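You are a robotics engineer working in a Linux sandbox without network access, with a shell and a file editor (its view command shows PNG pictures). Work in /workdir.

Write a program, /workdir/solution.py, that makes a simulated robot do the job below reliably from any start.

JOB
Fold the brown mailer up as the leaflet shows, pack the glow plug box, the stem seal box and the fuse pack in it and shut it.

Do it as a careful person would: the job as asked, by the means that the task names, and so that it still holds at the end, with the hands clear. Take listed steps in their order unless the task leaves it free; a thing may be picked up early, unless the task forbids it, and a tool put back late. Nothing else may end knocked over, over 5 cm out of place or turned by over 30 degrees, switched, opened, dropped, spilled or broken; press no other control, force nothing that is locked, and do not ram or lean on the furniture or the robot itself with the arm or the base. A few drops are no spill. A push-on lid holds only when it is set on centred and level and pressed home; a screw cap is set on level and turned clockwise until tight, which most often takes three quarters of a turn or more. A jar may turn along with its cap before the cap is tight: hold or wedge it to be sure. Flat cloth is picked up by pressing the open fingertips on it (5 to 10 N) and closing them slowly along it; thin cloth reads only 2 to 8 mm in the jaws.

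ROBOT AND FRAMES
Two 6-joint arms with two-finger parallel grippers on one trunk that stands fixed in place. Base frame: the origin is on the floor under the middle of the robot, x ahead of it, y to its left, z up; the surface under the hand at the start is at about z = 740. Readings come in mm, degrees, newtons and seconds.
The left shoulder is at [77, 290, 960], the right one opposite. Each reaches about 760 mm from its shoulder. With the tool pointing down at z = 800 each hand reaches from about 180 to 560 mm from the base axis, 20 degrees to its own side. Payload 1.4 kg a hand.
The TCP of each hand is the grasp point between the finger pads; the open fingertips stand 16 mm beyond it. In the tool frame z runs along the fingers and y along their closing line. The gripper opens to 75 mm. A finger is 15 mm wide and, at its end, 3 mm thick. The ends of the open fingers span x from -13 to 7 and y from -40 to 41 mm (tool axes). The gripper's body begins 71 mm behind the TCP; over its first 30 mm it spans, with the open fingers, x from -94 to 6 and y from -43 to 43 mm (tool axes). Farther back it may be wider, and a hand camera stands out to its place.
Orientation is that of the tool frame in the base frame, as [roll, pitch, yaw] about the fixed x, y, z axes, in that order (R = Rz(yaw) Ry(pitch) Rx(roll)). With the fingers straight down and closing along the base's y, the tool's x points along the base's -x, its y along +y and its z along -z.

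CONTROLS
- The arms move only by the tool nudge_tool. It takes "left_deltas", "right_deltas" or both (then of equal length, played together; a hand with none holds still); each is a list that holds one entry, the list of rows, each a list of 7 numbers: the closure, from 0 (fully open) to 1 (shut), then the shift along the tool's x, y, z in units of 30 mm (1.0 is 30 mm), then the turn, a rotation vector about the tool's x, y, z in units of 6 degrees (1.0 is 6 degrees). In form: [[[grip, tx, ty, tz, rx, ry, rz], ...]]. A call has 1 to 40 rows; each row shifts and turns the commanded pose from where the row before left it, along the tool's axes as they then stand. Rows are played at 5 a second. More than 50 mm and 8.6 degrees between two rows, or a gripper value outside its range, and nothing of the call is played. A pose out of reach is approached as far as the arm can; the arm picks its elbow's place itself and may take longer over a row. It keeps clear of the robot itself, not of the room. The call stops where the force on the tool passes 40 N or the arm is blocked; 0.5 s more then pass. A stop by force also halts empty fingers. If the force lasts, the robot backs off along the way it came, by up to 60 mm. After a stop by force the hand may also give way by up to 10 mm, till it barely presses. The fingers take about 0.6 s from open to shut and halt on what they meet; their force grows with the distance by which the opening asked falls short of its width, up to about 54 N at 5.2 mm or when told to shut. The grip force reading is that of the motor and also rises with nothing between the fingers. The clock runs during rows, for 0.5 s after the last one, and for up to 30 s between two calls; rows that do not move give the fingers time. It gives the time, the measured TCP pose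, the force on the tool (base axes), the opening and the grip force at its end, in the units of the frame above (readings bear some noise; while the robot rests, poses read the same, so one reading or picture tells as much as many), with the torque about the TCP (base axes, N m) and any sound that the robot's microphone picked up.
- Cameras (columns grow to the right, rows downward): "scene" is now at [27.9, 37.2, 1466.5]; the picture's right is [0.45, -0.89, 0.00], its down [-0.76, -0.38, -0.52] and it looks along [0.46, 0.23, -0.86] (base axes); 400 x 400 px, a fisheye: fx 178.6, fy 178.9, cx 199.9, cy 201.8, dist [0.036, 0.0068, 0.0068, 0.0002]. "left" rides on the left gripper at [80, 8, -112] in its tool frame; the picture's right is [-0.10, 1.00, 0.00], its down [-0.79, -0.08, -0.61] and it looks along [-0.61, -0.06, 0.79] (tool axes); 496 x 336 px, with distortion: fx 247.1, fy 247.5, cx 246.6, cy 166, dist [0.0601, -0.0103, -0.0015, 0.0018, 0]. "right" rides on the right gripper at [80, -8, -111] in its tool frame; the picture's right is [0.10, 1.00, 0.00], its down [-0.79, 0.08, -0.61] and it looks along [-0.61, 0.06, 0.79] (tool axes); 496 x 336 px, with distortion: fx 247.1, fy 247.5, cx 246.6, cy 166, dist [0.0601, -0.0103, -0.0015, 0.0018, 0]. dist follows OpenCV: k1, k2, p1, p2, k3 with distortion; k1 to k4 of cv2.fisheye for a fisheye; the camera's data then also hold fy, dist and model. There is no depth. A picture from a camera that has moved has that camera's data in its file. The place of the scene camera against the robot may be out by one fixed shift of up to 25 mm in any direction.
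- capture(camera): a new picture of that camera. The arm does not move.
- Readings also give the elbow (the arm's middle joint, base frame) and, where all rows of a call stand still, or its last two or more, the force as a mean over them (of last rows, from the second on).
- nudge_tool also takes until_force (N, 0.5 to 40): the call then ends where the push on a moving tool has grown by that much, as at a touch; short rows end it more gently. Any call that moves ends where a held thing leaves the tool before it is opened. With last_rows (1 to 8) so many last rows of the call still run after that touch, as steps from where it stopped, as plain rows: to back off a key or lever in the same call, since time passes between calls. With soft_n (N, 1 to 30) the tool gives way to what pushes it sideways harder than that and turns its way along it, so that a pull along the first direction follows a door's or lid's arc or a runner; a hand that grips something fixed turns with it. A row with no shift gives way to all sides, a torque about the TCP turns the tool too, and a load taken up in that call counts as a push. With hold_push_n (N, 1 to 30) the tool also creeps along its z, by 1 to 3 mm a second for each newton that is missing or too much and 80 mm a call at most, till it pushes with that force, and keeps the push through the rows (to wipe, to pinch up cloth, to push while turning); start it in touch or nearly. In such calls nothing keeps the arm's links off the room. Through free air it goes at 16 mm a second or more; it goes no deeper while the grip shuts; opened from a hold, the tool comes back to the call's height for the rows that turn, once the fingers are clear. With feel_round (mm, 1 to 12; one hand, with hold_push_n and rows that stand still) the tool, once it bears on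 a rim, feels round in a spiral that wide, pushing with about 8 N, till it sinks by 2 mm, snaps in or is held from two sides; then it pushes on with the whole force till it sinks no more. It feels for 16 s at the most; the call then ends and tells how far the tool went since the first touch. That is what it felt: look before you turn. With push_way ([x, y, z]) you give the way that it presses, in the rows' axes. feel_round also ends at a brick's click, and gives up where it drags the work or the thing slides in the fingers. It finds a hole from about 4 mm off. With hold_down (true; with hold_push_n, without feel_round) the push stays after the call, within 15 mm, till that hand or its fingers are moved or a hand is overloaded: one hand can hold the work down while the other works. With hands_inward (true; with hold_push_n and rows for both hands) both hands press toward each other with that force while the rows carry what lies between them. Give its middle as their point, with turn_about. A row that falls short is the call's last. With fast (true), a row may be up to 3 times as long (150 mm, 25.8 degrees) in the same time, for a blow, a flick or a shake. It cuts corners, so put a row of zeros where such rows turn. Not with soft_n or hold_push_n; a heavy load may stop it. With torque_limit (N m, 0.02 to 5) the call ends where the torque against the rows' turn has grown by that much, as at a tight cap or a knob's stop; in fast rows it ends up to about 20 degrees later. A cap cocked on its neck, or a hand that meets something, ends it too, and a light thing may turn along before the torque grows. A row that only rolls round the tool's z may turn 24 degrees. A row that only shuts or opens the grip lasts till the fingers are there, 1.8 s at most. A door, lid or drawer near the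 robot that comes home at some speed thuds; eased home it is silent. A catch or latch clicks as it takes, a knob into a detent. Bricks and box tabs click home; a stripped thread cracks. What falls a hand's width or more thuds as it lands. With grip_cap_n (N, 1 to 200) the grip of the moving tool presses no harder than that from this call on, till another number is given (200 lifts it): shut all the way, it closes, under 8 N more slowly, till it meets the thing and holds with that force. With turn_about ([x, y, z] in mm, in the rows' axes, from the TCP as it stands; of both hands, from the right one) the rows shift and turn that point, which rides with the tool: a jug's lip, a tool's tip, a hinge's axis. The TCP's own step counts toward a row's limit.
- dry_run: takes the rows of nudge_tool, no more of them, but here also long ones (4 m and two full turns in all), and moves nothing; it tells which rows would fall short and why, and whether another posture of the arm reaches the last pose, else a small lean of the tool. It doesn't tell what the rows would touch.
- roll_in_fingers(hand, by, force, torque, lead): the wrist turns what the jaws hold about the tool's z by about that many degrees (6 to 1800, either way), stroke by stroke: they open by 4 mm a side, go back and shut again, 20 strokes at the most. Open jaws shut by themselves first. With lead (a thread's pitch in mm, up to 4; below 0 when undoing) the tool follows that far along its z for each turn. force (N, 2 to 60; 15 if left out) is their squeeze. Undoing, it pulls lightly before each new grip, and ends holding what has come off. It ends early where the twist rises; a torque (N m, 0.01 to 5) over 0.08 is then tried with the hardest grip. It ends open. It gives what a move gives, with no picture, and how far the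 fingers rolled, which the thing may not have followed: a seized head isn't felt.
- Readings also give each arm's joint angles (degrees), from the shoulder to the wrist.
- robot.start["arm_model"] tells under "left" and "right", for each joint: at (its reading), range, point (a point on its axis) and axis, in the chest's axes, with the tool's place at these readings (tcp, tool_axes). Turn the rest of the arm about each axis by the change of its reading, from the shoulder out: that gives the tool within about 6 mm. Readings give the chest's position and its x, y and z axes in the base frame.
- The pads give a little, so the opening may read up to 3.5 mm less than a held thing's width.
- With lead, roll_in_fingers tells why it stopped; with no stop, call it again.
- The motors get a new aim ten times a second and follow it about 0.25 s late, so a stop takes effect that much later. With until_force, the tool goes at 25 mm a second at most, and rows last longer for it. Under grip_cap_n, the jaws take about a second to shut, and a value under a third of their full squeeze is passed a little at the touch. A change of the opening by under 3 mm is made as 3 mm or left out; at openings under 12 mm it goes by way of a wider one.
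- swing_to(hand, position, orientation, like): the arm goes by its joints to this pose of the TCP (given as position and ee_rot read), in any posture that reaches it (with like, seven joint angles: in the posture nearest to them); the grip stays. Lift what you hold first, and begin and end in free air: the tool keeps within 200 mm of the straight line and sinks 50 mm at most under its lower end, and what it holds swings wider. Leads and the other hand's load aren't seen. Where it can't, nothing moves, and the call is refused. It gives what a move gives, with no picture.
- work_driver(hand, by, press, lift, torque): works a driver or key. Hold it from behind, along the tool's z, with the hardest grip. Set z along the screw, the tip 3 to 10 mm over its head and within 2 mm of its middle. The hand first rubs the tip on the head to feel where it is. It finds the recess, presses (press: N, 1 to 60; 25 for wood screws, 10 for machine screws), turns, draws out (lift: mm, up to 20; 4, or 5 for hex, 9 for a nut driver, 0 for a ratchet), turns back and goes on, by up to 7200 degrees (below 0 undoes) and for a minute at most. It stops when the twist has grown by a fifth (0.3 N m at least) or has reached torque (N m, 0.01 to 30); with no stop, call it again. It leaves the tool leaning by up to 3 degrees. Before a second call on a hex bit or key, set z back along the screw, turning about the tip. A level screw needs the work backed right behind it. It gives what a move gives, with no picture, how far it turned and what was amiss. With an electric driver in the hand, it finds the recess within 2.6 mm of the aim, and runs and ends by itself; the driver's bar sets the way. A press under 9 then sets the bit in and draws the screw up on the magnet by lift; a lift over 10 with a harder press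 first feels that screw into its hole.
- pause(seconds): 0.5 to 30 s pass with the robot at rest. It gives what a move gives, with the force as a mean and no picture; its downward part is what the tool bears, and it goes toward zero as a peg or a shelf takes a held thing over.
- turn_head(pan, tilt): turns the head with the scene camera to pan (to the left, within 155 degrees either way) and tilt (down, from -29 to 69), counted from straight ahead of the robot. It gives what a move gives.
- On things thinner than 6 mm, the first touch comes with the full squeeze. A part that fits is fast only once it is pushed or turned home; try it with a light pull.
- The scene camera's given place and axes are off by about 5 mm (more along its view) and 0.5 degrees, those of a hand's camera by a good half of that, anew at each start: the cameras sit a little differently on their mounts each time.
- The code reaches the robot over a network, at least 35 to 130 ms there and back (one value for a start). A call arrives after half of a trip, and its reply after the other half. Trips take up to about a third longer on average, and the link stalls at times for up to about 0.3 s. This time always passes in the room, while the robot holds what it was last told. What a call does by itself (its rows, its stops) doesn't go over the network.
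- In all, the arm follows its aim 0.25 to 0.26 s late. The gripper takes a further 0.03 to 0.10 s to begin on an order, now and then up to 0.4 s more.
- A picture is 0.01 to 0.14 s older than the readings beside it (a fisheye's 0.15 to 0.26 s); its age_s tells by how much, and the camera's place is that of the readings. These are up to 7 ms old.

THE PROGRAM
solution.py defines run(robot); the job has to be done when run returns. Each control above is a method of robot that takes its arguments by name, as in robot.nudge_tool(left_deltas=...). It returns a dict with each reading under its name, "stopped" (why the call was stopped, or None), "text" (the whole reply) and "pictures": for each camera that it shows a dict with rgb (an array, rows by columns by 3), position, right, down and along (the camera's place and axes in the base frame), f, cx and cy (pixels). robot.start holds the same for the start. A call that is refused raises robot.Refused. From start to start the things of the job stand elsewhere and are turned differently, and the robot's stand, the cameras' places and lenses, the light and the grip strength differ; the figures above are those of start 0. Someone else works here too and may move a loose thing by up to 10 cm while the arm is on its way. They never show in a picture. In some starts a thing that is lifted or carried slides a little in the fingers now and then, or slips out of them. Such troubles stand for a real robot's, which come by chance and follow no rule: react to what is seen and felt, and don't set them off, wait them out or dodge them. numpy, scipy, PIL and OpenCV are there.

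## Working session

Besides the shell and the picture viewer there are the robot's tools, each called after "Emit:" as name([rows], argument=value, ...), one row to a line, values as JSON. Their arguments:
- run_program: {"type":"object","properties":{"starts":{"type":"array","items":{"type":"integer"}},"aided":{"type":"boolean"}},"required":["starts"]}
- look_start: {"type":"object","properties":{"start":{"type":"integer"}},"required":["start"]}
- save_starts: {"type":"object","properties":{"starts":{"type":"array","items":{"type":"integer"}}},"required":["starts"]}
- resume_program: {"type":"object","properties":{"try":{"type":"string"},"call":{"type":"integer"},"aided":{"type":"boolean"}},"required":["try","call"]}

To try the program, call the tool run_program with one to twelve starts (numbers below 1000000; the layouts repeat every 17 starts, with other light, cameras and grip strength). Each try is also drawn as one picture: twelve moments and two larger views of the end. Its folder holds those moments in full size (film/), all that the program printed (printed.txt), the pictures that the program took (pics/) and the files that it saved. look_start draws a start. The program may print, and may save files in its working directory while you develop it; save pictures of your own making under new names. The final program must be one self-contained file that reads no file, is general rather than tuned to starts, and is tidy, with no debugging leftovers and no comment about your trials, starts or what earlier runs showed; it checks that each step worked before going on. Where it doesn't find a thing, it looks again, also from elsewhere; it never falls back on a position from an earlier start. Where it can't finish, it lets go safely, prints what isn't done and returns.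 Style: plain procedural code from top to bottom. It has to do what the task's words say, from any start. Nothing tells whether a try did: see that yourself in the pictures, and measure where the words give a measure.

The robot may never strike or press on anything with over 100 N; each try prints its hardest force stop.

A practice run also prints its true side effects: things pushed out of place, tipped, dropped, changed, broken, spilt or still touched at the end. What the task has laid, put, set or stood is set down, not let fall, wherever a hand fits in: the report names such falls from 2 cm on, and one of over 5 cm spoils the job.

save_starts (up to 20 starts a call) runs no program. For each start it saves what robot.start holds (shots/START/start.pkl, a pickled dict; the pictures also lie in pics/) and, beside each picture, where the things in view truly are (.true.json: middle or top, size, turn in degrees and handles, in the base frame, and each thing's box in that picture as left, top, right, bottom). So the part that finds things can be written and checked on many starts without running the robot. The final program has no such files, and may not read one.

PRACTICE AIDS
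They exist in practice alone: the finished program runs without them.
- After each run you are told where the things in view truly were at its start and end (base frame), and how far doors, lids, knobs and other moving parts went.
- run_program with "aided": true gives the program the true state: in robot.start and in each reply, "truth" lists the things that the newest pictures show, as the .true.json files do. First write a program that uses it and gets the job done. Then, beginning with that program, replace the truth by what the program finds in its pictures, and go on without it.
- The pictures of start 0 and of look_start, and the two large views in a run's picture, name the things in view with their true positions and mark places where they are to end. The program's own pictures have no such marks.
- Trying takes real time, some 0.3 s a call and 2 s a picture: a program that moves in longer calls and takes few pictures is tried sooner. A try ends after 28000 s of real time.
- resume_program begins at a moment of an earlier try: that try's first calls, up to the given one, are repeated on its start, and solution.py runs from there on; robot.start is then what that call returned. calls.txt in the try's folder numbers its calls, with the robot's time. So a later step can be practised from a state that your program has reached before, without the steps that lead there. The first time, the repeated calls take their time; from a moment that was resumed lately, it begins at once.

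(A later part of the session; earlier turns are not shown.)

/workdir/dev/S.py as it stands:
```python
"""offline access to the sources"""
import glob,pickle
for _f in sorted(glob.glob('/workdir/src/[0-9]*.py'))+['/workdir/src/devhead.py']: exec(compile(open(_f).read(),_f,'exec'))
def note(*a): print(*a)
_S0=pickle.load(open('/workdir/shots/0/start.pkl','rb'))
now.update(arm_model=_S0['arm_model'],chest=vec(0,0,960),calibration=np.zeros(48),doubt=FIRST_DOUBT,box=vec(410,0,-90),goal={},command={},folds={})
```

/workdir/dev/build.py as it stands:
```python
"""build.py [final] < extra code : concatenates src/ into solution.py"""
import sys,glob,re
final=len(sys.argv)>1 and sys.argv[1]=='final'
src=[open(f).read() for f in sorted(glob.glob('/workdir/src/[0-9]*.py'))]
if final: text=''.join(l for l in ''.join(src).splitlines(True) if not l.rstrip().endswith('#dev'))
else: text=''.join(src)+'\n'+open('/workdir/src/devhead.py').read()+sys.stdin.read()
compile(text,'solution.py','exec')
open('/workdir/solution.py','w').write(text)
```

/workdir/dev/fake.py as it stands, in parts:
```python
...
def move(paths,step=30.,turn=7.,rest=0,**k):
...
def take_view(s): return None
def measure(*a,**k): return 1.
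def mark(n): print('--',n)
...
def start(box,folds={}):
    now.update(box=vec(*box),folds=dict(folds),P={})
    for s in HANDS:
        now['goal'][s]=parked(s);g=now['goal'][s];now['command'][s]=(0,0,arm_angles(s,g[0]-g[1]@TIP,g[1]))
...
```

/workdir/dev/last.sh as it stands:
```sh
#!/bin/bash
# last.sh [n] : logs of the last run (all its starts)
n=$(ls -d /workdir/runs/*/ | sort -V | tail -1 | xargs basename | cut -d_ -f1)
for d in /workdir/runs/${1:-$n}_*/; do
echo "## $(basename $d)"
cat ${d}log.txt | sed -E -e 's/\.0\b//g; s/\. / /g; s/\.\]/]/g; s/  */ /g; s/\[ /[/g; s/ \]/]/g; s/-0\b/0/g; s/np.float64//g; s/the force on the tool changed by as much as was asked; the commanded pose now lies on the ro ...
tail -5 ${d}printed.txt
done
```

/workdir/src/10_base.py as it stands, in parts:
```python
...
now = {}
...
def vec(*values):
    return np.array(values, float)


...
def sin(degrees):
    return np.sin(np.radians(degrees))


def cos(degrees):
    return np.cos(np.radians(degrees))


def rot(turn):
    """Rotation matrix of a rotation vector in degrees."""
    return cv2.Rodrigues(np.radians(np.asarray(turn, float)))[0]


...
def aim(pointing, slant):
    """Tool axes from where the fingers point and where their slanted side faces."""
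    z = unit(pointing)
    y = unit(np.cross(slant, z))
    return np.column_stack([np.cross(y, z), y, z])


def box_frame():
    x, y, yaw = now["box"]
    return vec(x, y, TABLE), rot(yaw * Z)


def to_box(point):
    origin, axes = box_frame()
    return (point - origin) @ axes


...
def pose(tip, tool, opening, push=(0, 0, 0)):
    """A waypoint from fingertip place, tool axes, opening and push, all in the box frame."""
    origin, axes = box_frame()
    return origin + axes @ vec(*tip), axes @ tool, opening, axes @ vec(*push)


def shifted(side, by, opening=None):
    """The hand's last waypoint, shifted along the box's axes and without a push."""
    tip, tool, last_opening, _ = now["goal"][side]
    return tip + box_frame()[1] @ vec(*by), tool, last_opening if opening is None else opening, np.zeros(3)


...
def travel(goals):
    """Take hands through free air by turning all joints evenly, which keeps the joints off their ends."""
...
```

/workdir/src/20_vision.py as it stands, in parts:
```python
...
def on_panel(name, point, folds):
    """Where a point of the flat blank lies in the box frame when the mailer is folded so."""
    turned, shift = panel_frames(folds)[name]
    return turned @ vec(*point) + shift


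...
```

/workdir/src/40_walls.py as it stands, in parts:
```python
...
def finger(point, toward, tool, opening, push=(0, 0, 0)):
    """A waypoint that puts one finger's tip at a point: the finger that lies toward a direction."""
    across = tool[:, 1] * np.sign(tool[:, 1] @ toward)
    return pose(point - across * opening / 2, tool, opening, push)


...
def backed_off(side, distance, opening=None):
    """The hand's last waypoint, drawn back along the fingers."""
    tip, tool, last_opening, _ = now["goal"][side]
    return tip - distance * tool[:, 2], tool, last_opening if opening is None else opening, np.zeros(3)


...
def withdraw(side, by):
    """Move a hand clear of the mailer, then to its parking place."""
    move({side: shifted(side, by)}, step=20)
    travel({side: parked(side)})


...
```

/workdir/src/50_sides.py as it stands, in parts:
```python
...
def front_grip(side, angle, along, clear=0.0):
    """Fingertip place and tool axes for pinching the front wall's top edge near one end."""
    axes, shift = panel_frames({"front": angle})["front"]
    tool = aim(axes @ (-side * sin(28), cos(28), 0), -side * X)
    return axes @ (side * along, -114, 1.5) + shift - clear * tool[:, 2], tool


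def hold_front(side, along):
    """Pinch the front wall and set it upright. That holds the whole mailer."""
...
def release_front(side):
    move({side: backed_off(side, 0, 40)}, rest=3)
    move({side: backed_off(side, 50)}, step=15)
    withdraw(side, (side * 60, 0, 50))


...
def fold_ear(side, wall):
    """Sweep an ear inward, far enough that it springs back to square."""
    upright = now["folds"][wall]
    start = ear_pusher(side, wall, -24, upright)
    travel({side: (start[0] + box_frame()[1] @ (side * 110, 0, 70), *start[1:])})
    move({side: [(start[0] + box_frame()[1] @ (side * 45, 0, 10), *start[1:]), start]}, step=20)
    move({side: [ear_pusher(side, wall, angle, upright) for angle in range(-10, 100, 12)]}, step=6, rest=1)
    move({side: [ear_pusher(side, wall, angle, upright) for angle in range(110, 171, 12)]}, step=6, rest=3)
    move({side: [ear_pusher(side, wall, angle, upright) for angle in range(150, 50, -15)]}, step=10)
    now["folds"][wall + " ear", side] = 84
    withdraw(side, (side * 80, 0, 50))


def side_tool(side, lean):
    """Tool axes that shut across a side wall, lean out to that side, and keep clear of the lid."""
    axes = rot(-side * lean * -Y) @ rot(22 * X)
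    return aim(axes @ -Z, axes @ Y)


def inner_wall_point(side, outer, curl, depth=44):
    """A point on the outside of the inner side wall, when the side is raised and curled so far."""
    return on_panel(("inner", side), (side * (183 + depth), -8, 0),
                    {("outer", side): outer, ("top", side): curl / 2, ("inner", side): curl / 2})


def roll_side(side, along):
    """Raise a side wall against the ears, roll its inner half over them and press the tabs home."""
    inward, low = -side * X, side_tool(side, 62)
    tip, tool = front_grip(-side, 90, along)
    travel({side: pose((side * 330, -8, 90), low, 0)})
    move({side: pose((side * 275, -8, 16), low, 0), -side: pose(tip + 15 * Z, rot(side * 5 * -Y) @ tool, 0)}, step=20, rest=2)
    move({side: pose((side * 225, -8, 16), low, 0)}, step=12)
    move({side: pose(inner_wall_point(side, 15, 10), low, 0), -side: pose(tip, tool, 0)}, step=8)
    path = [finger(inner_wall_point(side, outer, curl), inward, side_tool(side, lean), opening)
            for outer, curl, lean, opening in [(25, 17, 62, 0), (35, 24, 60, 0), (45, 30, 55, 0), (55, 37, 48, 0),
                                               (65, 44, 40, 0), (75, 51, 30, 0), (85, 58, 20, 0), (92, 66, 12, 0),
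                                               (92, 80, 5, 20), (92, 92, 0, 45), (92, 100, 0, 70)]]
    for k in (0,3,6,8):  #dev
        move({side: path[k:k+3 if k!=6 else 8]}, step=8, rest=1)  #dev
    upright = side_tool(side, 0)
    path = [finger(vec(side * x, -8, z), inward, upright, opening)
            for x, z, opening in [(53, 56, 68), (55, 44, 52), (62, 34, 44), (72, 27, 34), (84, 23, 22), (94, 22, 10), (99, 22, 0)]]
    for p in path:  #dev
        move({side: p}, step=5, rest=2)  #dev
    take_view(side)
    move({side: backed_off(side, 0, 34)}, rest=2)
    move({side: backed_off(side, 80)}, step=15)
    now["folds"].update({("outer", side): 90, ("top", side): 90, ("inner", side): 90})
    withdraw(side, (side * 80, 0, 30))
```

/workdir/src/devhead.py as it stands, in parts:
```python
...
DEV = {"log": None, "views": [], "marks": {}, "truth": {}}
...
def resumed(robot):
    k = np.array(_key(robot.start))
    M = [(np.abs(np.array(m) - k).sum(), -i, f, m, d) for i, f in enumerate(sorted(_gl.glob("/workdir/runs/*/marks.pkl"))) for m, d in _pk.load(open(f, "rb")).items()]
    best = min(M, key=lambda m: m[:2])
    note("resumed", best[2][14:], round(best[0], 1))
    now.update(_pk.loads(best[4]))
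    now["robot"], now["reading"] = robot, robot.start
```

```bash
cd /workdir
python3 - <<'E'
s=open('src/50_sides.py').read()
i=s.index('def roll_side')
s=s[:i]+'''def lift_side(side, along):
    """Tilt the mailer by the held front wall, get a finger under a side and bend it up till it stays ajar."""
    inward, low = -side * X, side_tool(side, 58)
    tip, tool = front_grip(-side, 90, along)
    travel({side: pose((side * 290, -8, 90), low, 0)})
    move({side: pose((side * 275, -8, 16), low, 0), -side: pose(tip + 15 * Z, rot(side * 5 * -Y) @ tool, 0)}, step=20, rest=2)
    move({side: pose((side * 225, -8, 16), low, 0)}, step=12)
    move({side: pose(inner_wall_point(side, 15, 10), low, 0), -side: pose(tip, tool, 0)}, step=8)
    path = [pose(inner_wall_point(side, outer, 10), side_tool(side, lean), 0) for outer, lean in [(30, 58), (45, 54), (60, 46)]]
    move({side: path + path[1::-1] + [pose(inner_wall_point(side, 15, 0), low, 0)]}, step=10)
    now["folds"]["outer", side] = 25
    move({side: shifted(side, (side * 60, 0, 10))}, step=20)
    withdraw(side, (0, 0, 70))


def ear_clamp(side, back, height=0.0, push=(0, 0, 0)):
    """A waypoint with the open fingers' slanted sides across the top edges of both ears of a side."""
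    tool = aim((-side * cos(40), 0, -sin(40)), -Z)
    edge = on_panel(("back ear", side), (side * 121, 130.7, 1.5), {"back": back, ("back ear", side): 88})
    return pose(edge - 40 * Y + height * Z + tool @ (18, 0, 18), tool, 75, push)


def clamp_ears(side):
    """Draw the back wall upright by its ear and keep both walls so by pressing on their ears."""
    back = now["folds"]["back"]
    above = ear_clamp(side, back, 30)
    travel({side: (above[0] + box_frame()[1] @ (side * 90, -20, 50), *above[1:])})
    move({side: [above, ear_clamp(side, back, 8)]}, step=15, rest=1)
    move({side: ear_clamp(side, back, 0, -11 * Z)}, step=3, rest=1)
    move({side: [ear_clamp(side, angle, 0, (0, -3, -11)) for angle in np.linspace(back, 91, 6)]}, step=4, rest=1)
    move({side: ear_clamp(side, 90, 0, -15 * Z)}, step=3, rest=1)
    now["folds"]["back"] = 90


def roll_side(side):
    """Raise a side wall against the ears, roll its inner half over them and press the tabs home."""
    inward, low = -side * X, side_tool(side, 58)
    travel({side: pose((side * 290, -8, 90), low, 0)})
    move({side: [pose((side * 280, -8, 28), low, 0), pose((side * 225, -8, 28), low, 0)]}, step=15)
    path = [finger(inner_wall_point(side, outer, curl), inward, side_tool(side, lean), opening)
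            for outer, curl, lean, opening in [(25, 17, 58, 0), (35, 24, 58, 0), (45, 30, 55, 0), (55, 37, 48, 0),
                                               (65, 44, 40, 0), (75, 51, 30, 0), (85, 58, 20, 0), (92, 66, 12, 0),
                                               (92, 80, 5, 20), (92, 92, 0, 45), (92, 100, 0, 70)]]
    move({side: path}, step=8, rest=1)
    upright = side_tool(side, 0)
    path = [finger(vec(side * x, -8, z), inward, upright, opening)
            for x, z, opening in [(53, 56, 68), (55, 44, 52), (62, 34, 44), (72, 27, 34), (84, 23, 22), (94, 22, 10), (99, 22, 0)]]
    for p in path:  #dev
        move({side: p}, step=5, rest=2)  #dev
    take_view(-side)
    move({side: backed_off(side, 0, 34)}, rest=2)
    move({side: backed_off(side, 80)}, step=15)
    now["folds"].update({("outer", side): 90, ("top", side): 90, ("inner", side): 90})
    withdraw(side, (side * 80, 0, 30))
'''
open('src/50_sides.py','w').write(s)
E
cd dev; python3 - <<'E'
from fake import *
start((395,-2,-93),{'front':75,'back':57,('front ear',1):88,('back ear',1):82})
hold_front(-1,70); print('..')
lift_side(1,70); hold_front(1,70); release_front(-1); print('..')
fold_ear(-1,'front'); fold_ear(-1,'back'); print('..')
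clamp_ears(-1); release_front(1); print('..'); roll_side(1)
E
grep -n "pause" ../runs/038_start0/calls.txt | tail -4; sed -n 1,40p ../runs/038_start0/log.txt | cut -c1-200 | grep -n -i "mark\|measured"
```

```text
hold_front:18  l front:5fin-
hold_front:20  l front:6fin-
..
lift_side:73  l front:5fin-
withdraw:77  r m13j3
hold_front:18  r front:5fin- gap46
hold_front:20  r front:5fin- gap45
release_front:25  gap49
withdraw:77  l m13j3
..
fold_ear:47  l front ear-:5fin+
fold_ear:48  l front:0fin- front ear-:6fin-
fold_ear:49  l front:4fin- front ear-:6fin-
withdraw:77  l m13j3
fold_ear:45  l m8j3
fold_ear:46  l m13j3 back ear-:1fin-
fold_ear:47  l back ear-:1fin-
withdraw:77  l m13j3
..
clamp_ears:92  l m14j3
clamp_ears:95  l back ear-:4fin-
clamp_ears:96  l back ear-:4fin-
withdraw:77  r m13j3
..
roll_side:109  r inner+:1fin-
roll_side:114  r front ear+:4fin-
roll_side:114  r front ear+:2fin-
roll_side:114  r front ear+:2fin-
roll_side:114  r front ear+:2fin- back ear+:4fin-
roll_side:114  r front ear+:0fin- back ear+:4fin-
roll_side:114  r front ear+:0fin- back ear+:4fin-
roll_side:117  r x208
withdraw:77  r m13j3
104:104 247.0 s pause
111:111 260.5 s pause
131:131 320.8 s pause
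155:155 389.7 s pause
1:resumed 036_start0/marks.pkl 1.0
21:=== MARK ears t 320.8 box(395,-2,-93) B=57 F=89 Rbe=82
```

```bash
cd /workdir; sed -i 's/start = ear_pusher(side, wall, -24, upright)/start = ear_pusher(side, wall, -24 if wall == "front" else -34, upright)/' src/50_sides.py
python3 dev/build.py <<'E'
def run(robot):
    resumed(robot)
    lift_side(1,70)
    measure([take_view(0)], {"back": 10, ("outer",1): 10})
    hold_front(1,70); release_front(-1)
    measure([take_view(0)], {"back": 10, ("outer",1): 10})
    fold_ear(-1,'front'); fold_ear(-1,'back')
    measure([take_view(0)], {"back": 10, ("outer",1): 10})
    mark("ears")
    clamp_ears(-1); take_view(-1); release_front(1)
    mark("clamped")
    DEV['strict']=0
    roll_side(1)
    mark("rolled")
E
```

```text
(no output)
```

Emit:
resume_program(try="038_start0", call=131, aided=true)

```text
start 0: the program ran to its end; ended at 466 s after 61 calls; force stops 6, the hardest at 53 N; side effects: parts mailer left front ear is still touched; parts mailer left back ear is still touched; picture: runs/040_start0/film.png
truly, at the start (base frame, mm): brown mailer middle [425.0, 25.0, 741.0], turned -102.0 degrees; glow plug box middle [462.0, 378.0, 748.0], turned -87.0 degrees; brown mailer inside top [428.0, 24.0, 743.0], turned -102.0 degrees; stem seal box middle [365.0, -343.0, 748.0], turned 170.0 degrees; fuse pack middle [514.0, -360.0, 748.0], turned 35.0 degrees; brown mailer right inner wall middle [380.0, -190.0, 741.0], turned to 0.0 degrees (shut 90.0, open 0.0); brown mailer right wall top middle [388.0, -151.0, 741.0], turned to 0.0 degrees (shut 90.0, open 0.0); brown mailer left front ear middle [356.0, 170.0, 741.0], turned to -0.0 degrees (shut 90.0, open 0.0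); brown mailer front wall middle [329.0, 45.0, 741.0], turned to 0.0 degrees (shut 90.0, open 0.0); brown mailer right outer wall middle [396.0, -112.0, 741.0], turned to 0.0 degrees (shut 90.0, open 0.0); brown mailer right front ear middle [304.0, -80.0, 741.0], turned to -0.0 degrees (shut 90.0, open 0.0); brown mailer left outer wall middle [453.0, 162.0, 741.0], turned to 0.0 degrees (shut 90.0, open 0.0); brown mailer right back ear middle [493.0, -120.0, 741.0], turned to 0.0 degrees (shut 90.0, open 0.0); brown mailer left wall top middle [461.0, 201.0, 741.0], turned to 0.0 degrees (shut 90.0, open 0.0); brown mailer left inner wall middle [469.0, 239.0, 741.0], turned to 0.0 degrees (shut 90.0, open 0.0); brown mailer left back ear middle [545.0, 130.0, 741.0], turned to 0.0 degrees (shut 90.0, open 0.0)
truly, at the end (base frame, mm): brown mailer middle [398.0, -4.0, 741.0], turned -93.0 degrees; glow plug box middle [462.0, 378.0, 748.0], turned -87.0 degrees; brown mailer inside top [402.0, -4.0, 743.0], turned -93.0 degrees; stem seal box middle [365.0, -343.0, 748.0], turned 170.0 degrees; fuse pack middle [514.0, -360.0, 748.0], turned 35.0 degrees; brown mailer left back ear middle [444.0, 98.0, 780.0], turned to 80.6 degrees (shut 90.0, open 0.0); brown mailer left front ear middle [368.0, 97.0, 778.0], turned to 91.9 degrees (shut 90.0, open 0.0); brown mailer left lid wing middle [487.0, 111.0, 873.0], turned to -0.2 degrees (shut 90.0, open 0.0); brown mailer left outer wall middle [406.0, 136.0, 742.0], turned to 0.1 degrees (shut 90.0, open 0.0); brown mailer back wall middle [465.0, -8.0, 778.0], turned to 81.4 degrees (shut 90.0, open 0.0); brown mailer front wall middle [335.0, 0.0, 778.0], turned to 86.5 degrees (shut 90.0, open 0.0); brown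 mailer lid middle [480.0, -8.0, 873.0], turned to -0.1 degrees (shut 90.0, open 0.0); brown mailer left inner wall middle [411.0, 215.0, 743.0], turned to 0.6 degrees (shut 90.0, open 0.0); brown mailer tuck flap middle [494.0, -9.0, 965.0], turned to -0.0 degrees (shut 90.0, open 0.0); brown mailer right outer wall middle [391.0, -131.0, 769.0], turned to 48.0 degrees (shut 90.0, open 0.0); brown mailer right lid wing middle [473.0, -128.0, 873.0], turned to 0.0 degrees (shut 90.0, open 0.0)
truly, parts that move: brown mailer right inner wall turns from 90 (shut) to 0 (open) degrees: 0 at the start, 0 to 14.3 on the way, 1.4 at the end; brown mailer right wall top turns from 90 (shut) to 0 (open) degrees: 0 at the start, 0 to 96.9 on the way, 55.3 at the end; brown mailer left front ear turns from 90 (shut) to 0 (open) degrees: -0 at the start, -0 to 165.1 on the way, 91.9 at the end; brown mailer front wall turns from 90 (shut) to 0 (open) degrees: 0 at the start, 0 to 90 on the way, 86.5 at the end; brown mailer right outer wall turns from 90 (shut) to 0 (open) degrees: 0 at the start, 0 to 89.7 on the way, 48 at the end; brown mailer right front ear turns from 90 (shut) to 0 (open) degrees: -0 at the start, -0 to 88.6 on the way, 88.6 at the end; brown mailer left outer wall turns from 90 (shut) to 0 (open) degrees: 0 at the start, 0 to 2.1 on the way, 0.1 at the end; brown mailer right back ear turns from 90 (shut) to 0 (open) degrees: 0 at the start, 0 to 94.1 on the way, 94.1 at the end
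```

```bash
cd /workdir; dev/last.sh | cut -c1-230
```

```text
## 040_start0
resumed 038_start0/marks.pkl 0.9
324 travel r[293 -10 90] e[3 -2 0] F[1 1 -2] o0 | box(395,-2,-93) B=57 F=89 Rfe=89
326 lift_side r[277 -9 17] e[2 -1 1] F[0 1 -2] o0 l[-76 -63 68] e[-6 -1 -1] F[-1 -3 1] o2 | box(395,-2,-93 z13 t5) B=57 F=86 Lo=2 Rfe=89
327 lift_side r[226 -13 18] e[1 -5 2] F[-2 -1 4] o0 | box(395,-1,-93 z14 t5) B=57 F=86 Lo=2 Rbe=82 Rfe=89 Ro=4 Rt=2
329 lift_side r[223 -8 40] e[2 0 0] F[-1 -2 4] o0 l[-70 -62 57] e[0 0 3] F[2 3 -2] o2 | box(397,-5,-93 z3 t1) B=57 F=89 Rbe=82 Rfe=89 Ri=7 Ro=14 Rt=8
334 lift_side r[224 -10 33] e[1 -2 1] F[1 1 -2] o0 | box(397,-4,-93 z2 t1) B=57 F=89 Rbe=82 Rfe=89 Ro=23
336 lift_side r[286 -5 43] e[3 3 0] F[1 0 -2] o0 | box(397,-4,-93 z2 t1) B=57 F=89 Rfe=89 Ro=23
337 withdraw r[285 -8 109] e[2 0 -3] F[0 0 2] o0 | box(397,-4,-93 z2 t1) B=57 F=89 Rfe=89 Ro=23
340 travel r[491 -132 221] e[2 2 1] F[-1 -1 0] o75 | box(397,-3,-93 z2 t1) B=57 F=89 Rbe=82 Rfe=89 Ro=23
measured [394.7 1 -92.9] {'back': 60, 'outer+': 23} 183 of 314
345 travel r[175 -67 164] e[4 -2 0] F[1 -2 0] o40 | box(397,-3,-93) B=57 F=89 Rbe=82 Rfe=89 Ro=23
348 hold_front r[71 -66 57] e[1 -3 3] F[0 0 -2] o40 | box(397,-3,-93) B=57 F=89 Rbe=82 Rfe=89 Ro=23
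350 hold_front r[71 -66 57] e[1 -3 3] F[-1 1 -1] o2 | box(397,-3,-93) B=57 F=89 Rbe=82 Rfe=89 Ro=23
hold 2.5
351 hold_front r[71 -64 56] e[1 -2 2] F[-2 4 -1] o2 | box(398,-2,-93) B=57 F=89 Rbe=82 Rfe=89 Ro=23
353 release_fron l[-72 -64 55] e[-2 1 1] F[0 0 -1] o39 | box(398,-1,-93) B=57 F=89 Rbe=82 Rfe=89 Ro=23
354 release_fron l[-95 -63 97] e[-2 1 -1] F[0 1 2] o39 | box(398,-1,-93) B=57 F=89 Rbe=82 Rfe=89 Ro=23
356 withdraw l[-156 -62 147] e[-3 2 -1] F[1 1 1] o39 | box(398,-1,-93) B=57 F=89 Rbe=82 Rfe=89 Ro=23
360 travel l[-472 -187 221] e[-2 1 1] F[-2 2 1] o75 | box(398,-1,-93) B=57 F=89 Rbe=82 Rfe=89 Ro=23
measured [394.6 2.4 -92.9] {'back': 58, 'outer+': 26} 173 of 333
365 travel l[-252 -89 101] e[-3 -2 0] F[2 1 -1] o0 | box(398,-1,-93) B=57 F=89 Rbe=82 Rfe=89 Ro=23
368 fold_ear l[-140 -91 32] e[-2 -5 1] F[0 2 0] o0 | box(399,-1,-93) B=57 F=89 Rbe=82 Rfe=89 Ro=23
372 fold_ear l[-105 -19 34] e[-5 -2 0] F[2 4 -2] o0 | box(406,-5,-94) B=58 F=89 Lfe=87 Rbe=82 Rfe=89 Ro=23
376 fold_ear l[-61 -43 32] e[-4 5 0] F[2 -5 0] o0 | box(399,-4,-93) B=58 F=89 Lfe=165 Rbe=82 Rfe=89 Ro=22
380 fold_ear l[-130 -26 31] e[-3 1 -2] F[-1 -3 2] o0 | box(399,-4,-93) B=58 F=89 Lfe=89 Rbe=82 Rfe=89 Ro=22
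381 withdraw l[-212 -24 81] e[-4 2 -2] F[0 0 2] o0 | box(399,-4,-93) B=58 F=89 Lfe=89 Rbe=82 Rfe=89 Ro=22
386 travel l[-470 -188 218] e[-2 1 -2] F[0 0 3] o74 | box(399,-3,-93) B=58 F=89 Lfe=89 Rbe=82 Rfe=89 Ro=22
389 travel l[-247 103 81] e[-3 0 0] F[-3 7 0] o0 | box(399,-3,-93) B=58 F=89 Lfe=89 Rbe=82 Rfe=89 Ro=22
391 fold_ear l[-138 99 8] e[-4 -4 -3] F[0 -7 2] o0 | box(399,-3,-93) F=89 Lfe=89 Rbe=82 Rfe=89 Ro=22
396 fold_ear l[-102 36 49] e[-3 -3 -2] F[1 -3 3] o0 | box(396,-2,-93) B=70 F=90 Lbe=87 Lfe=89 Rbe=82 Rfe=89 Ro=22
400 fold_ear l[-58 61 34] e[-2 -5 0] F[2 3 -3] o0 | box(399,-4,-93) B=54 F=90 Lbe=154 Lfe=89 Rbe=82 Rfe=89 Ro=22
403 fold_ear l[-129 53 47] e[-2 6 1] F[-1 3 -1] o0 | box(399,-4,-93) F=89 Lbe=81 Lfe=89 Rbe=82 Rfe=89 Ro=22
405 withdraw l[-210 50 93] e[-2 3 -3] F[0 0 2] o0 | box(399,-4,-93) F=89 Lbe=81 Lfe=89 Rbe=82 Rfe=89 Ro=22
408 travel l[-469 -185 219] e[0 3 -1] F[3 -2 0] o75 | box(399,-3,-93) B=54 F=89 Lbe=81 Lfe=89 Rbe=82 Rfe=89 Ro=22
measured [394.8 0.5 -93.2] {'back': 54, 'outer+': 26} 173 of 333
=== MARK ears t 408.9 box(399,-3,-93) B=54 F=89 Lbe=81 Lfe=89 Rbe=82 Rfe=89 Ro=22
413 travel l[-167 23 151] e[-2 -3 -1] F[-2 4 0] o75 | box(399,-3,-93) B=54 F=89 Lbe=81 Lfe=89 Rbe=82 Rfe=89 Ro=22
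416 clamp_ears l[-77 45 82] e[-1 0 2] F[1 2 -2] o75 | box(399,-3,-93) B=54 F=89 Lbe=81 Lfe=89 Rbe=82 Rfe=89 Ro=22
417 clamp_ears l[-79 53 64] e[-4 8 -8] F[-1 0 -8] o75 | box(399,-3,-93) B=45 F=89 Lbe=80 Lfe=89 Rbe=82 Rfe=89 Ro=22
421 clamp_ears l[-77 4 71] e[-2 4 -1] F[2 -6 -10] o74 | box(399,-3,-93) B=85 F=89 Lbe=85 Lfe=92 Rbe=82 Rfe=89 Ro=22
422 clamp_ears l[-77 5 70] e[-2 4 -3] F[5 -1 -17] o74 | box(399,-3,-93) B=84 F=89 Lbe=86 Lfe=92 Rbe=82 Rfe=89 Ro=22
424 release_fron r[71 -64 56] e[1 -2 2] F[-1 2 0] o39 | box(399,-3,-93) B=84 F=90 Lbe=86 Lfe=92 Rbe=82 Ro=22
425 release_fron r[95 -61 97] e[1 0 -1] F[-1 0 2] o39 | box(399,-3,-93) B=84 F=90 Lbe=87 Lfe=92 Rbe=82 Ro=22
427 withdraw r[154 -59 147] e[1 2 -1] F[1 0 1] o39 | box(399,-3,-93) B=84 F=90 Lbe=87 Lfe=92
432 travel r[490 -137 221] e[1 1 1] F[2 3 2] o74 | box(399,-3,-93) B=84 F=90 Lbe=87 Lfe=93 Rbe=82
=== MARK clamped t 432.6 box(399,-3,-93) B=84 F=90 Lbe=87 Lfe=93 Rbe=82
435 travel r[292 -11 90] e[2 -3 0] F[0 -1 -1] o0 | box(399,-3,-93) B=84 F=90 Lbe=87 Lfe=93
438 roll_side r[225 -15 29] e[0 -7 1] F[-1 -1 3] o0 | box(399,-3,-93) B=84 F=90 Lbe=87 Lfe=93 Rbe=82 Ro=22
446 roll_side r[83 -9 76] e[-4 -1 5] F[4 0 -8] o70 | box(399,-3,-93) B=84 F=90 Lbe=87 Lfe=93 Rbe=88 Ri=11 Ro=80 Rt=88
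448 roll_side r[85 -11 69] e[-2 -3 13] F[0 7 -30] o67 | box(399,-3,-93) B=84 F=90 Lbe=87 Lfe=93 Rbe=88 Ri=11 Ro=80 Rt=89
449 roll_side r[90 -10 74] e[9 -2 30] F[1 5 -16] o52 | box(399,-3,-93) B=84 F=89 Lbe=86 Lfe=93 Rbe=89 Ri=14 Ro=81 Rt=87 stops so far: 1, the hardest at 46 N stopped in row 4 (right hand): the force on the tool passed its limit at 
451 roll_side r[92 -10 73] e[8 -2 39] F[-2 4 -15] o45 | box(399,-3,-93) B=85 F=89 Lbe=81 Lfe=94 Rbe=89 Ri=14 Ro=82 Rt=88 stops so far: 2, the hardest at 46 N stopped in row 5 (right hand): the force on the tool passed its limit at
452 roll_side r[96 -10 73] e[7 -2 46] F[-1 4 -16] o34 | box(399,-3,-93) B=85 F=89 Lbe=81 Lfe=94 Rbe=89 Ri=12 Ro=83 Rt=90 stops so far: 3, the hardest at 47 N stopped in row 5 (right hand): the force on the tool passed its limit at
454 roll_side r[99 -10 74] e[4 -2 51] F[-1 4 -17] o23 | box(399,-3,-93) B=85 F=89 Lbe=81 Lfe=94 Rbe=89 Ri=8 Ro=85 Rt=93 stops so far: 4, the hardest at 50 N stopped in row 5 (right hand): the force on the tool passed its limit at 
456 roll_side r[101 -10 74] e[2 -2 52] F[-1 4 -17] o10 | box(399,-3,-93) B=85 F=89 Lbe=81 Lfe=94 Rbe=89 Ri=4 Ro=88 Rt=96 stops so far: 5, the hardest at 50 N stopped in row 5 (right hand): the force on the tool passed its limit at
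457 roll_side r[99 -8 74] e[0 0 52] F[-1 4 -16] o0 | box(399,-3,-93) B=86 F=88 Lbe=81 Lfe=92 Rbe=94 Ri=2 Ro=90 Rt=97 stops so far: 6, the hardest at 53 N stopped in row 5 (right hand): the force on the tool passed its limit at 53 
459 roll_side r[97 -7 74] e[-2 1 0] F[2 1 -12] o34 | box(399,-4,-93) B=86 F=88 Lbe=81 Lfe=92 Ri=8 Ro=83 Rt=94 stops so far: 6, the hardest at 53 N
461 roll_side r[96 -42 138] e[1 -1 -9] F[0 0 2] o34 | box(398,-4,-93) B=82 F=87 Lbe=80 Lfe=92 Ro=48 Rt=55 stops so far: 6, the hardest at 53 N
462 withdraw r[177 -40 172] e[2 1 -5] F[3 -2 0] o34 | box(398,-4,-93) B=82 F=87 Lbe=80 Lfe=92 Rt=55 stops so far: 6, the hardest at 53 N
465 travel r[492 -141 220] e[3 -3 0] F[3 3 1] o74 | box(398,-4,-93) B=81 F=86 Lbe=81 Lfe=92 Ro=48 stops so far: 6, the hardest at 53 N
=== MARK rolled t 466.1 box(398,-4,-93) B=81 F=86 Lbe=81 Lfe=92 Ro=48
```

```bash
cd /workdir; python3 - <<'E'
s=open('src/50_sides.py').read()
i=s.index('def ear_clamp')
s=s[:i]+'''def ear_clamp(side, back, height=0.0, push=(0, 0, 0), roll=0.0):
    """A waypoint with the open fingers' slanted sides across the top edges of both ears of a side."""
    tool = rot(-roll * X) @ aim((-side * cos(40), 0, -sin(40)), -Z)
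    edge = on_panel(("back ear", side), (side * 123, 130.7, 1.5), {"back": back, ("back ear", side): 88})
    return pose(edge - rot(-roll * X) @ (40 * Y) + height * Z + tool @ (18, 0, 18), tool, 75, push)


def clamp_ears(side):
    """Draw the back wall upright by its ear and keep both walls so by pressing on their ears."""
    back = now["folds"]["back"]
    above = ear_clamp(side, back, 30, roll=4)
    travel({side: (above[0] + box_frame()[1] @ (side * 90, -20, 50), *above[1:])})
    move({side: [above, ear_clamp(side, back, 8, roll=4)]}, step=15, rest=1)
    move({side: ear_clamp(side, back, 0, (0, -5, -9), 4)}, step=3, rest=1)
    move({side: [ear_clamp(side, angle, 0, (0, -5, -9), 4) for angle in np.linspace(back, 94, 6)]}, step=4, rest=1)
    move({side: ear_clamp(side, 92, 0, (0, -2, -15))}, step=3, rest=1)
    now["folds"]["back"] = 89


def cupped(side, curl, height, push):
    """A waypoint with one fingertip on the curled inner wall and the other against the outer wall."""
    inner, outer = inner_wall_point(side, 90, curl, 42), vec(side * 104.5, -8, height)
    span = inner - outer
    lean = np.degrees(np.arctan2(span[2], abs(span[0])))
    return pose((inner + outer) / 2, side_tool(side, lean), np.linalg.norm(span), -side * push * X)


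def roll_side(side):
    """Raise a side wall against the ears, roll its inner half over them and press the tabs home."""
    inward, low = -side * X, side_tool(side, 58)
    travel({side: pose((side * 290, -8, 90), low, 0)})
    move({side: [pose((side * 280, -8, 28), low, 0), pose((side * 225, -8, 28), low, 0)]}, step=15)
    path = [finger(inner_wall_point(side, outer, curl), inward, side_tool(side, lean), opening)
            for outer, curl, lean, opening in [(25, 17, 58, 0), (40, 24, 58, 0), (55, 30, 55, 0), (70, 30, 52, 15),
                                               (85, 30, 52, 35), (90, 45, 52, 55)]]
    move({side: path}, step=8, rest=1)
    path = [cupped(side, curl, height, 2) for curl, height in [(60, 55), (75, 52), (90, 50), (105, 47), (120, 43), (135, 39),
                                                               (150, 35), (165, 33)]]
    for p in path:  #dev
        move({side: p}, step=5, rest=2)  #dev
    move({side: pose((side * 99.6, -8, 30), side_tool(side, 0), 0)}, step=5, rest=4)
    take_view(-side)
    move({side: backed_off(side, 0, 34)}, rest=2)
    move({side: backed_off(side, 80)}, step=15)
    now["folds"].update({("outer", side): 90, ("top", side): 90, ("inner", side): 90})
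    withdraw(side, (side * 80, 0, 30))
'''
open('src/50_sides.py','w').write(s)
E
cd dev; python3 - <<'E'
from fake import *
start((395,-2,-93),{'front':89,'back':57,('front ear',1):88,('back ear',1):82,('front ear',-1):88,('back ear',-1):82})
clamp_ears(-1); print('..'); roll_side(1)
for c,h in [(60, 55), (90, 50), (120, 43), (150, 35), (165, 33)]:
    p=cupped(1,c,h,0); print(c,to_box(p[0]),round(p[2]),p[1][:,2]@box_frame()[1])
E
cd ..; grep -n pause runs/040_start0/calls.txt | tail -3
python3 dev/build.py <<'E'
def run(robot):
    resumed(robot)
    clamp_ears(-1); release_front(1)
    mark("clamped")
    roll_side(1)
    mark("rolled")
E
```

```text
clamp_ears:92  l m14j3
clamp_ears:95  l back ear-:3fin-
clamp_ears:96  l back ear-:3fin-
..
roll_side:120  r front ear+:7fin-
roll_side:120  r front ear+:5fin-
roll_side:121  r front ear+:0fin-
roll_side:124  r x208
withdraw:77  r m13j3
60 [84.3 -8.  79. ] 63 [-0.7  0.4 -0.6]
90 [80.4 -8.  65.5] 57 [-0.5  0.4 -0.8]
120 [82.3 -8.  50.7] 47 [-0.3  0.4 -0.9]
150 [89.4 -8.  38. ] 31 [-0.2  0.4 -0.9]
165 [94.3 -8.  34.2] 21 [-0.1  0.4 -0.9]
165:165 408.9 s pause
176:176 432.6 s pause
192:192 466.1 s pause
```

Emit:
resume_program(try="040_start0", call=165, aided=true)

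```text
start 0: the program crashed; ended at 456 s after 21 calls; force stops 0; side effects: parts mailer right side is still touched; parts mailer right inner is still touched; parts mailer left front ear is still touched; parts mailer left back ear is still touched; picture: runs/041_start0/film.png
truly, at the start (base frame, mm): brown mailer middle [425.0, 25.0, 741.0], turned -102.0 degrees; glow plug box middle [462.0, 378.0, 748.0], turned -87.0 degrees; brown mailer inside top [428.0, 24.0, 743.0], turned -102.0 degrees; stem seal box middle [365.0, -343.0, 748.0], turned 170.0 degrees; fuse pack middle [514.0, -360.0, 748.0], turned 35.0 degrees; brown mailer right inner wall middle [380.0, -190.0, 741.0], turned to 0.0 degrees (shut 90.0, open 0.0); brown mailer right wall top middle [388.0, -151.0, 741.0], turned to 0.0 degrees (shut 90.0, open 0.0); brown mailer left front ear middle [356.0, 170.0, 741.0], turned to -0.0 degrees (shut 90.0, open 0.0); brown mailer front wall middle [329.0, 45.0, 741.0], turned to 0.0 degrees (shut 90.0, open 0.0); brown mailer right outer wall middle [396.0, -112.0, 741.0], turned to 0.0 degrees (shut 90.0, open 0.0); brown mailer right front ear middle [304.0, -80.0, 741.0], turned to -0.0 degrees (shut 90.0, open 0.0); brown mailer left outer wall middle [453.0, 162.0, 741.0], turned to 0.0 degrees (shut 90.0, open 0.0); brown mailer right back ear middle [493.0, -120.0, 741.0], turned to 0.0 degrees (shut 90.0, open 0.0); brown mailer left wall top middle [461.0, 201.0, 741.0], turned to 0.0 degrees (shut 90.0, open 0.0); brown mailer left inner wall middle [469.0, 239.0, 741.0], turned to 0.0 degrees (shut 90.0, open 0.0); brown mailer left back ear middle [545.0, 130.0, 741.0], turned to 0.0 degrees (shut 90.0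, open 0.0)
truly, at the end (base frame, mm): brown mailer middle [400.0, -3.0, 741.0], turned -93.0 degrees; glow plug box middle [462.0, 378.0, 748.0], turned -87.0 degrees; brown mailer inside top [404.0, -3.0, 743.0], turned -93.0 degrees; stem seal box middle [365.0, -343.0, 748.0], turned 170.0 degrees; fuse pack middle [514.0, -360.0, 748.0], turned 35.0 degrees; brown mailer right wall top middle [395.0, -102.0, 814.0], turned to 99.0 degrees (shut 90.0, open 0.0); brown mailer right outer wall middle [395.0, -106.0, 778.0], turned to 90.3 degrees (shut 90.0, open 0.0); brown mailer right inner wall middle [396.0, -87.0, 779.0], turned to 61.6 degrees (shut 90.0, open 0.0); brown mailer right front ear middle [362.0, -101.0, 776.0], turned to 90.0 degrees (shut 90.0, open 0.0); brown mailer right back ear middle [429.0, -105.0, 777.0], turned to 90.0 degrees (shut 90.0, open 0.0); brown mailer left front ear middle [371.0, 94.0, 776.0], turned to 98.4 degrees (shut 90.0, open 0.0); brown mailer left back ear middle [438.0, 95.0, 777.0], turned to 89.9 degrees (shut 90.0, open 0.0); brown mailer left lid wing middle [469.0, 113.0, 875.0], turned to -1.5 degrees (shut 90.0, open 0.0); brown mailer left outer wall middle [407.0, 137.0, 742.0], turned to 0.2 degrees (shut 90.0, open 0.0); brown mailer right lid wing middle [456.0, -125.0, 875.0], turned to 0.0 degrees (shut 90.0, open 0.0); brown mailer front wall middle [339.0, 0.0, 778.0], turned to 90.9 degrees (shut 90.0, open 0.0)
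truly, parts that move: brown mailer right inner wall turns from 90 (shut) to 0 (open) degrees: 0 at the start, 0 to 61.6 on the way, 61.6 at the end; brown mailer right wall top turns from 90 (shut) to 0 (open) degrees: 0 at the start, 0 to 99.3 on the way, 99 at the end; brown mailer left front ear turns from 90 (shut) to 0 (open) degrees: -0 at the start, -0 to 165.1 on the way, 98.4 at the end; brown mailer front wall turns from 90 (shut) to 0 (open) degrees: 0 at the start, 0 to 91 on the way, 90.9 at the end; brown mailer right outer wall turns from 90 (shut) to 0 (open) degrees: 0 at the start, 0 to 90.4 on the way, 90.3 at the end; brown mailer right front ear turns from 90 (shut) to 0 (open) degrees: -0 at the start, -0 to 92.2 on the way, 90 at the end; brown mailer left outer wall turns from 90 (shut) to 0 (open) degrees: 0 at the start, 0 to 2.1 on the way, 0.2 at the end; brown mailer right back ear turns from 90 (shut) to 0 (open) degrees: 0 at the start, 0 to 91.5 on the way, 90 at the end
Traceback (most recent call last):
  File "solution.py", line 927, in run
    roll_side(1)
    ~~~~~~~~~^^^
  File "solution.py", line 876, in roll_side
    move({side: p}, step=5, rest=2)  #dev
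    ~~~~^^^^^^^^^^^^^^^^^^^^^^^^^^^
  File "solution.py", line 217, in move
    assert not DEV.get("strict", 1)  #dev
           ^^^^^^^^^^^^^^^^^^^^^^^^
AssertionError
```

```bash
cd /workdir; dev/last.sh | cut -c1-260
```

```text
## 041_start0
resumed 040_start0/marks.pkl 0.6
413 travel l[-167 22 157] e[-2 -2 1] F[-1 0 -1] o75 | box(399,-3,-93) B=54 F=89 Lbe=81 Lfe=89 Rbe=82 Rfe=89 Ro=22
415 clamp_ears l[-77 43 85] e[-1 -1 1] F[1 3 -1] o75 | box(399,-3,-93) B=54 F=89 Lbe=81 Lfe=89 Rbe=82 Rfe=89 Ro=22
417 clamp_ears l[-77 43 73] e[-2 -1 -3] F[2 -2 -10] o75 | box(399,-3,-93) B=51 F=89 Lbe=84 Lfe=89 Rbe=82 Rfe=89 Ro=22
421 clamp_ears l[-76 -9 72] e[-1 -2 -2] F[2 -3 -9] o75 | box(399,-3,-93) B=91 F=89 Lbe=86 Lfe=89 Lw=-2 Rbe=81 Rfe=89 Ro=8
422 clamp_ears l[-76 -7 70] e[0 -3 -2] F[5 -3 -16] o75 | box(399,-3,-93) B=91 F=89 Lbe=86 Lfe=95 Rbe=81 Rfe=89 Ro=7
424 release_fron r[71 -63 56] e[1 -2 2] F[-1 1 -1] o39 | box(399,-3,-93) B=91 F=90 Lbe=86 Lfe=95 Rbe=81 Rfe=89 Ro=10
425 release_fron r[95 -61 97] e[1 0 -1] F[1 0 2] o39 | box(399,-3,-93) B=91 F=90 Lbe=87 Lfe=95 Rbe=81 Rfe=89 Ro=10
427 withdraw r[155 -59 148] e[1 2 0] F[1 0 1] o39 | box(399,-3,-93) B=91 F=90 Lbe=87 Lfe=95 Rfe=89
431 travel r[490 -137 221] e[2 1 1] F[2 2 1] o74 | box(399,-3,-93) B=91 F=90 Lbe=87 Lfe=96 Rbe=82 Rfe=89
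=== MARK clamped t 432.5 box(399,-3,-93) B=91 F=90 Lbe=87 Lfe=96 Rbe=82 Rfe=89
435 travel r[292 -11 90] e[2 -3 0] F[0 0 0] o0 | box(399,-4,-93) B=91 F=90 Lbe=87 Lfe=96
438 roll_side r[225 -15 29] e[0 -7 1] F[-2 -1 3] o0 | box(399,-4,-93) B=90 F=91 Lbe=87 Lfe=96 Rfe=89 Ro=18
444 roll_side r[88 -12 97] e[1 -4 5] F[-7 2 -9] o55 | box(399,-4,-93) F=91 Lbe=88 Lfe=97 Rbe=90 Rfe=90 Ri=14 Ro=90 Rt=25
445 roll_side r[85 -10 84] e[0 -2 5] F[-7 5 -5] o63 | box(400,-3,-93) F=91 Lbe=89 Lfe=98 Rbe=92 Rfe=92 Ri=14 Ro=90 Rt=38
447 roll_side r[82 -8 76] e[1 0 4] F[-6 0 -2] o60 | box(400,-3,-93) F=91 Lbe=89 Lfe=98 Rbe=92 Rfe=92 Ri=14 Ro=90 Rt=54
448 roll_side r[81 -7 69] e[1 1 3] F[-5 2 -2] o57 | box(400,-3,-93) F=91 Lbe=89 Lfe=98 Rbe=91 Rfe=92 Ri=12 Ro=90 Rt=69
450 roll_side r[81 -7 63] e[1 1 4] F[-5 2 -5] o53 | box(400,-3,-93) F=91 Lbe=89 Lfe=98 Rbe=91 Rfe=91 Ri=12 Ro=90 Rt=83
451 roll_side r[83 -6 56] e[1 2 5] F[-5 2 -4] o47 | box(400,-3,-93) F=91 Lbe=90 Lfe=99 Rbe=90 Rfe=90 Ri=11 Ro=90 Rt=98
453 roll_side r[86 -5 48] e[1 3 4] F[-3 -1 -4] o38 | box(400,-3,-93) F=91 Lbe=90 Lfe=99 Rbe=90 Rfe=90 Ri=30 Ro=90 Rt=99
455 roll_side r[90 -5 42] e[1 3 4] F[-3 0 -5] o30 | box(400,-3,-93) F=91 Lbe=90 Lfe=99 Rbe=90 Rfe=90 Ri=46 Ro=90 Rt=99
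456 roll_side r[95 -4 40] e[1 4 6] F[-1 1 -3] o21 | box(400,-3,-93) F=91 Lbe=90 Lfe=98 Rbe=90 Rfe=90 Ri=62 Ro=90 Rt=99 stopped in row 3 (right hand): the held thing left the tool; the commanded pose is now the measured one
    ~~~~^^^^^^^^^^^^^^^^^^^^^^^^^^^
  File "solution.py", line 217, in move
    assert not DEV.get("strict", 1)  #dev
           ^^^^^^^^^^^^^^^^^^^^^^^^
AssertionError
```

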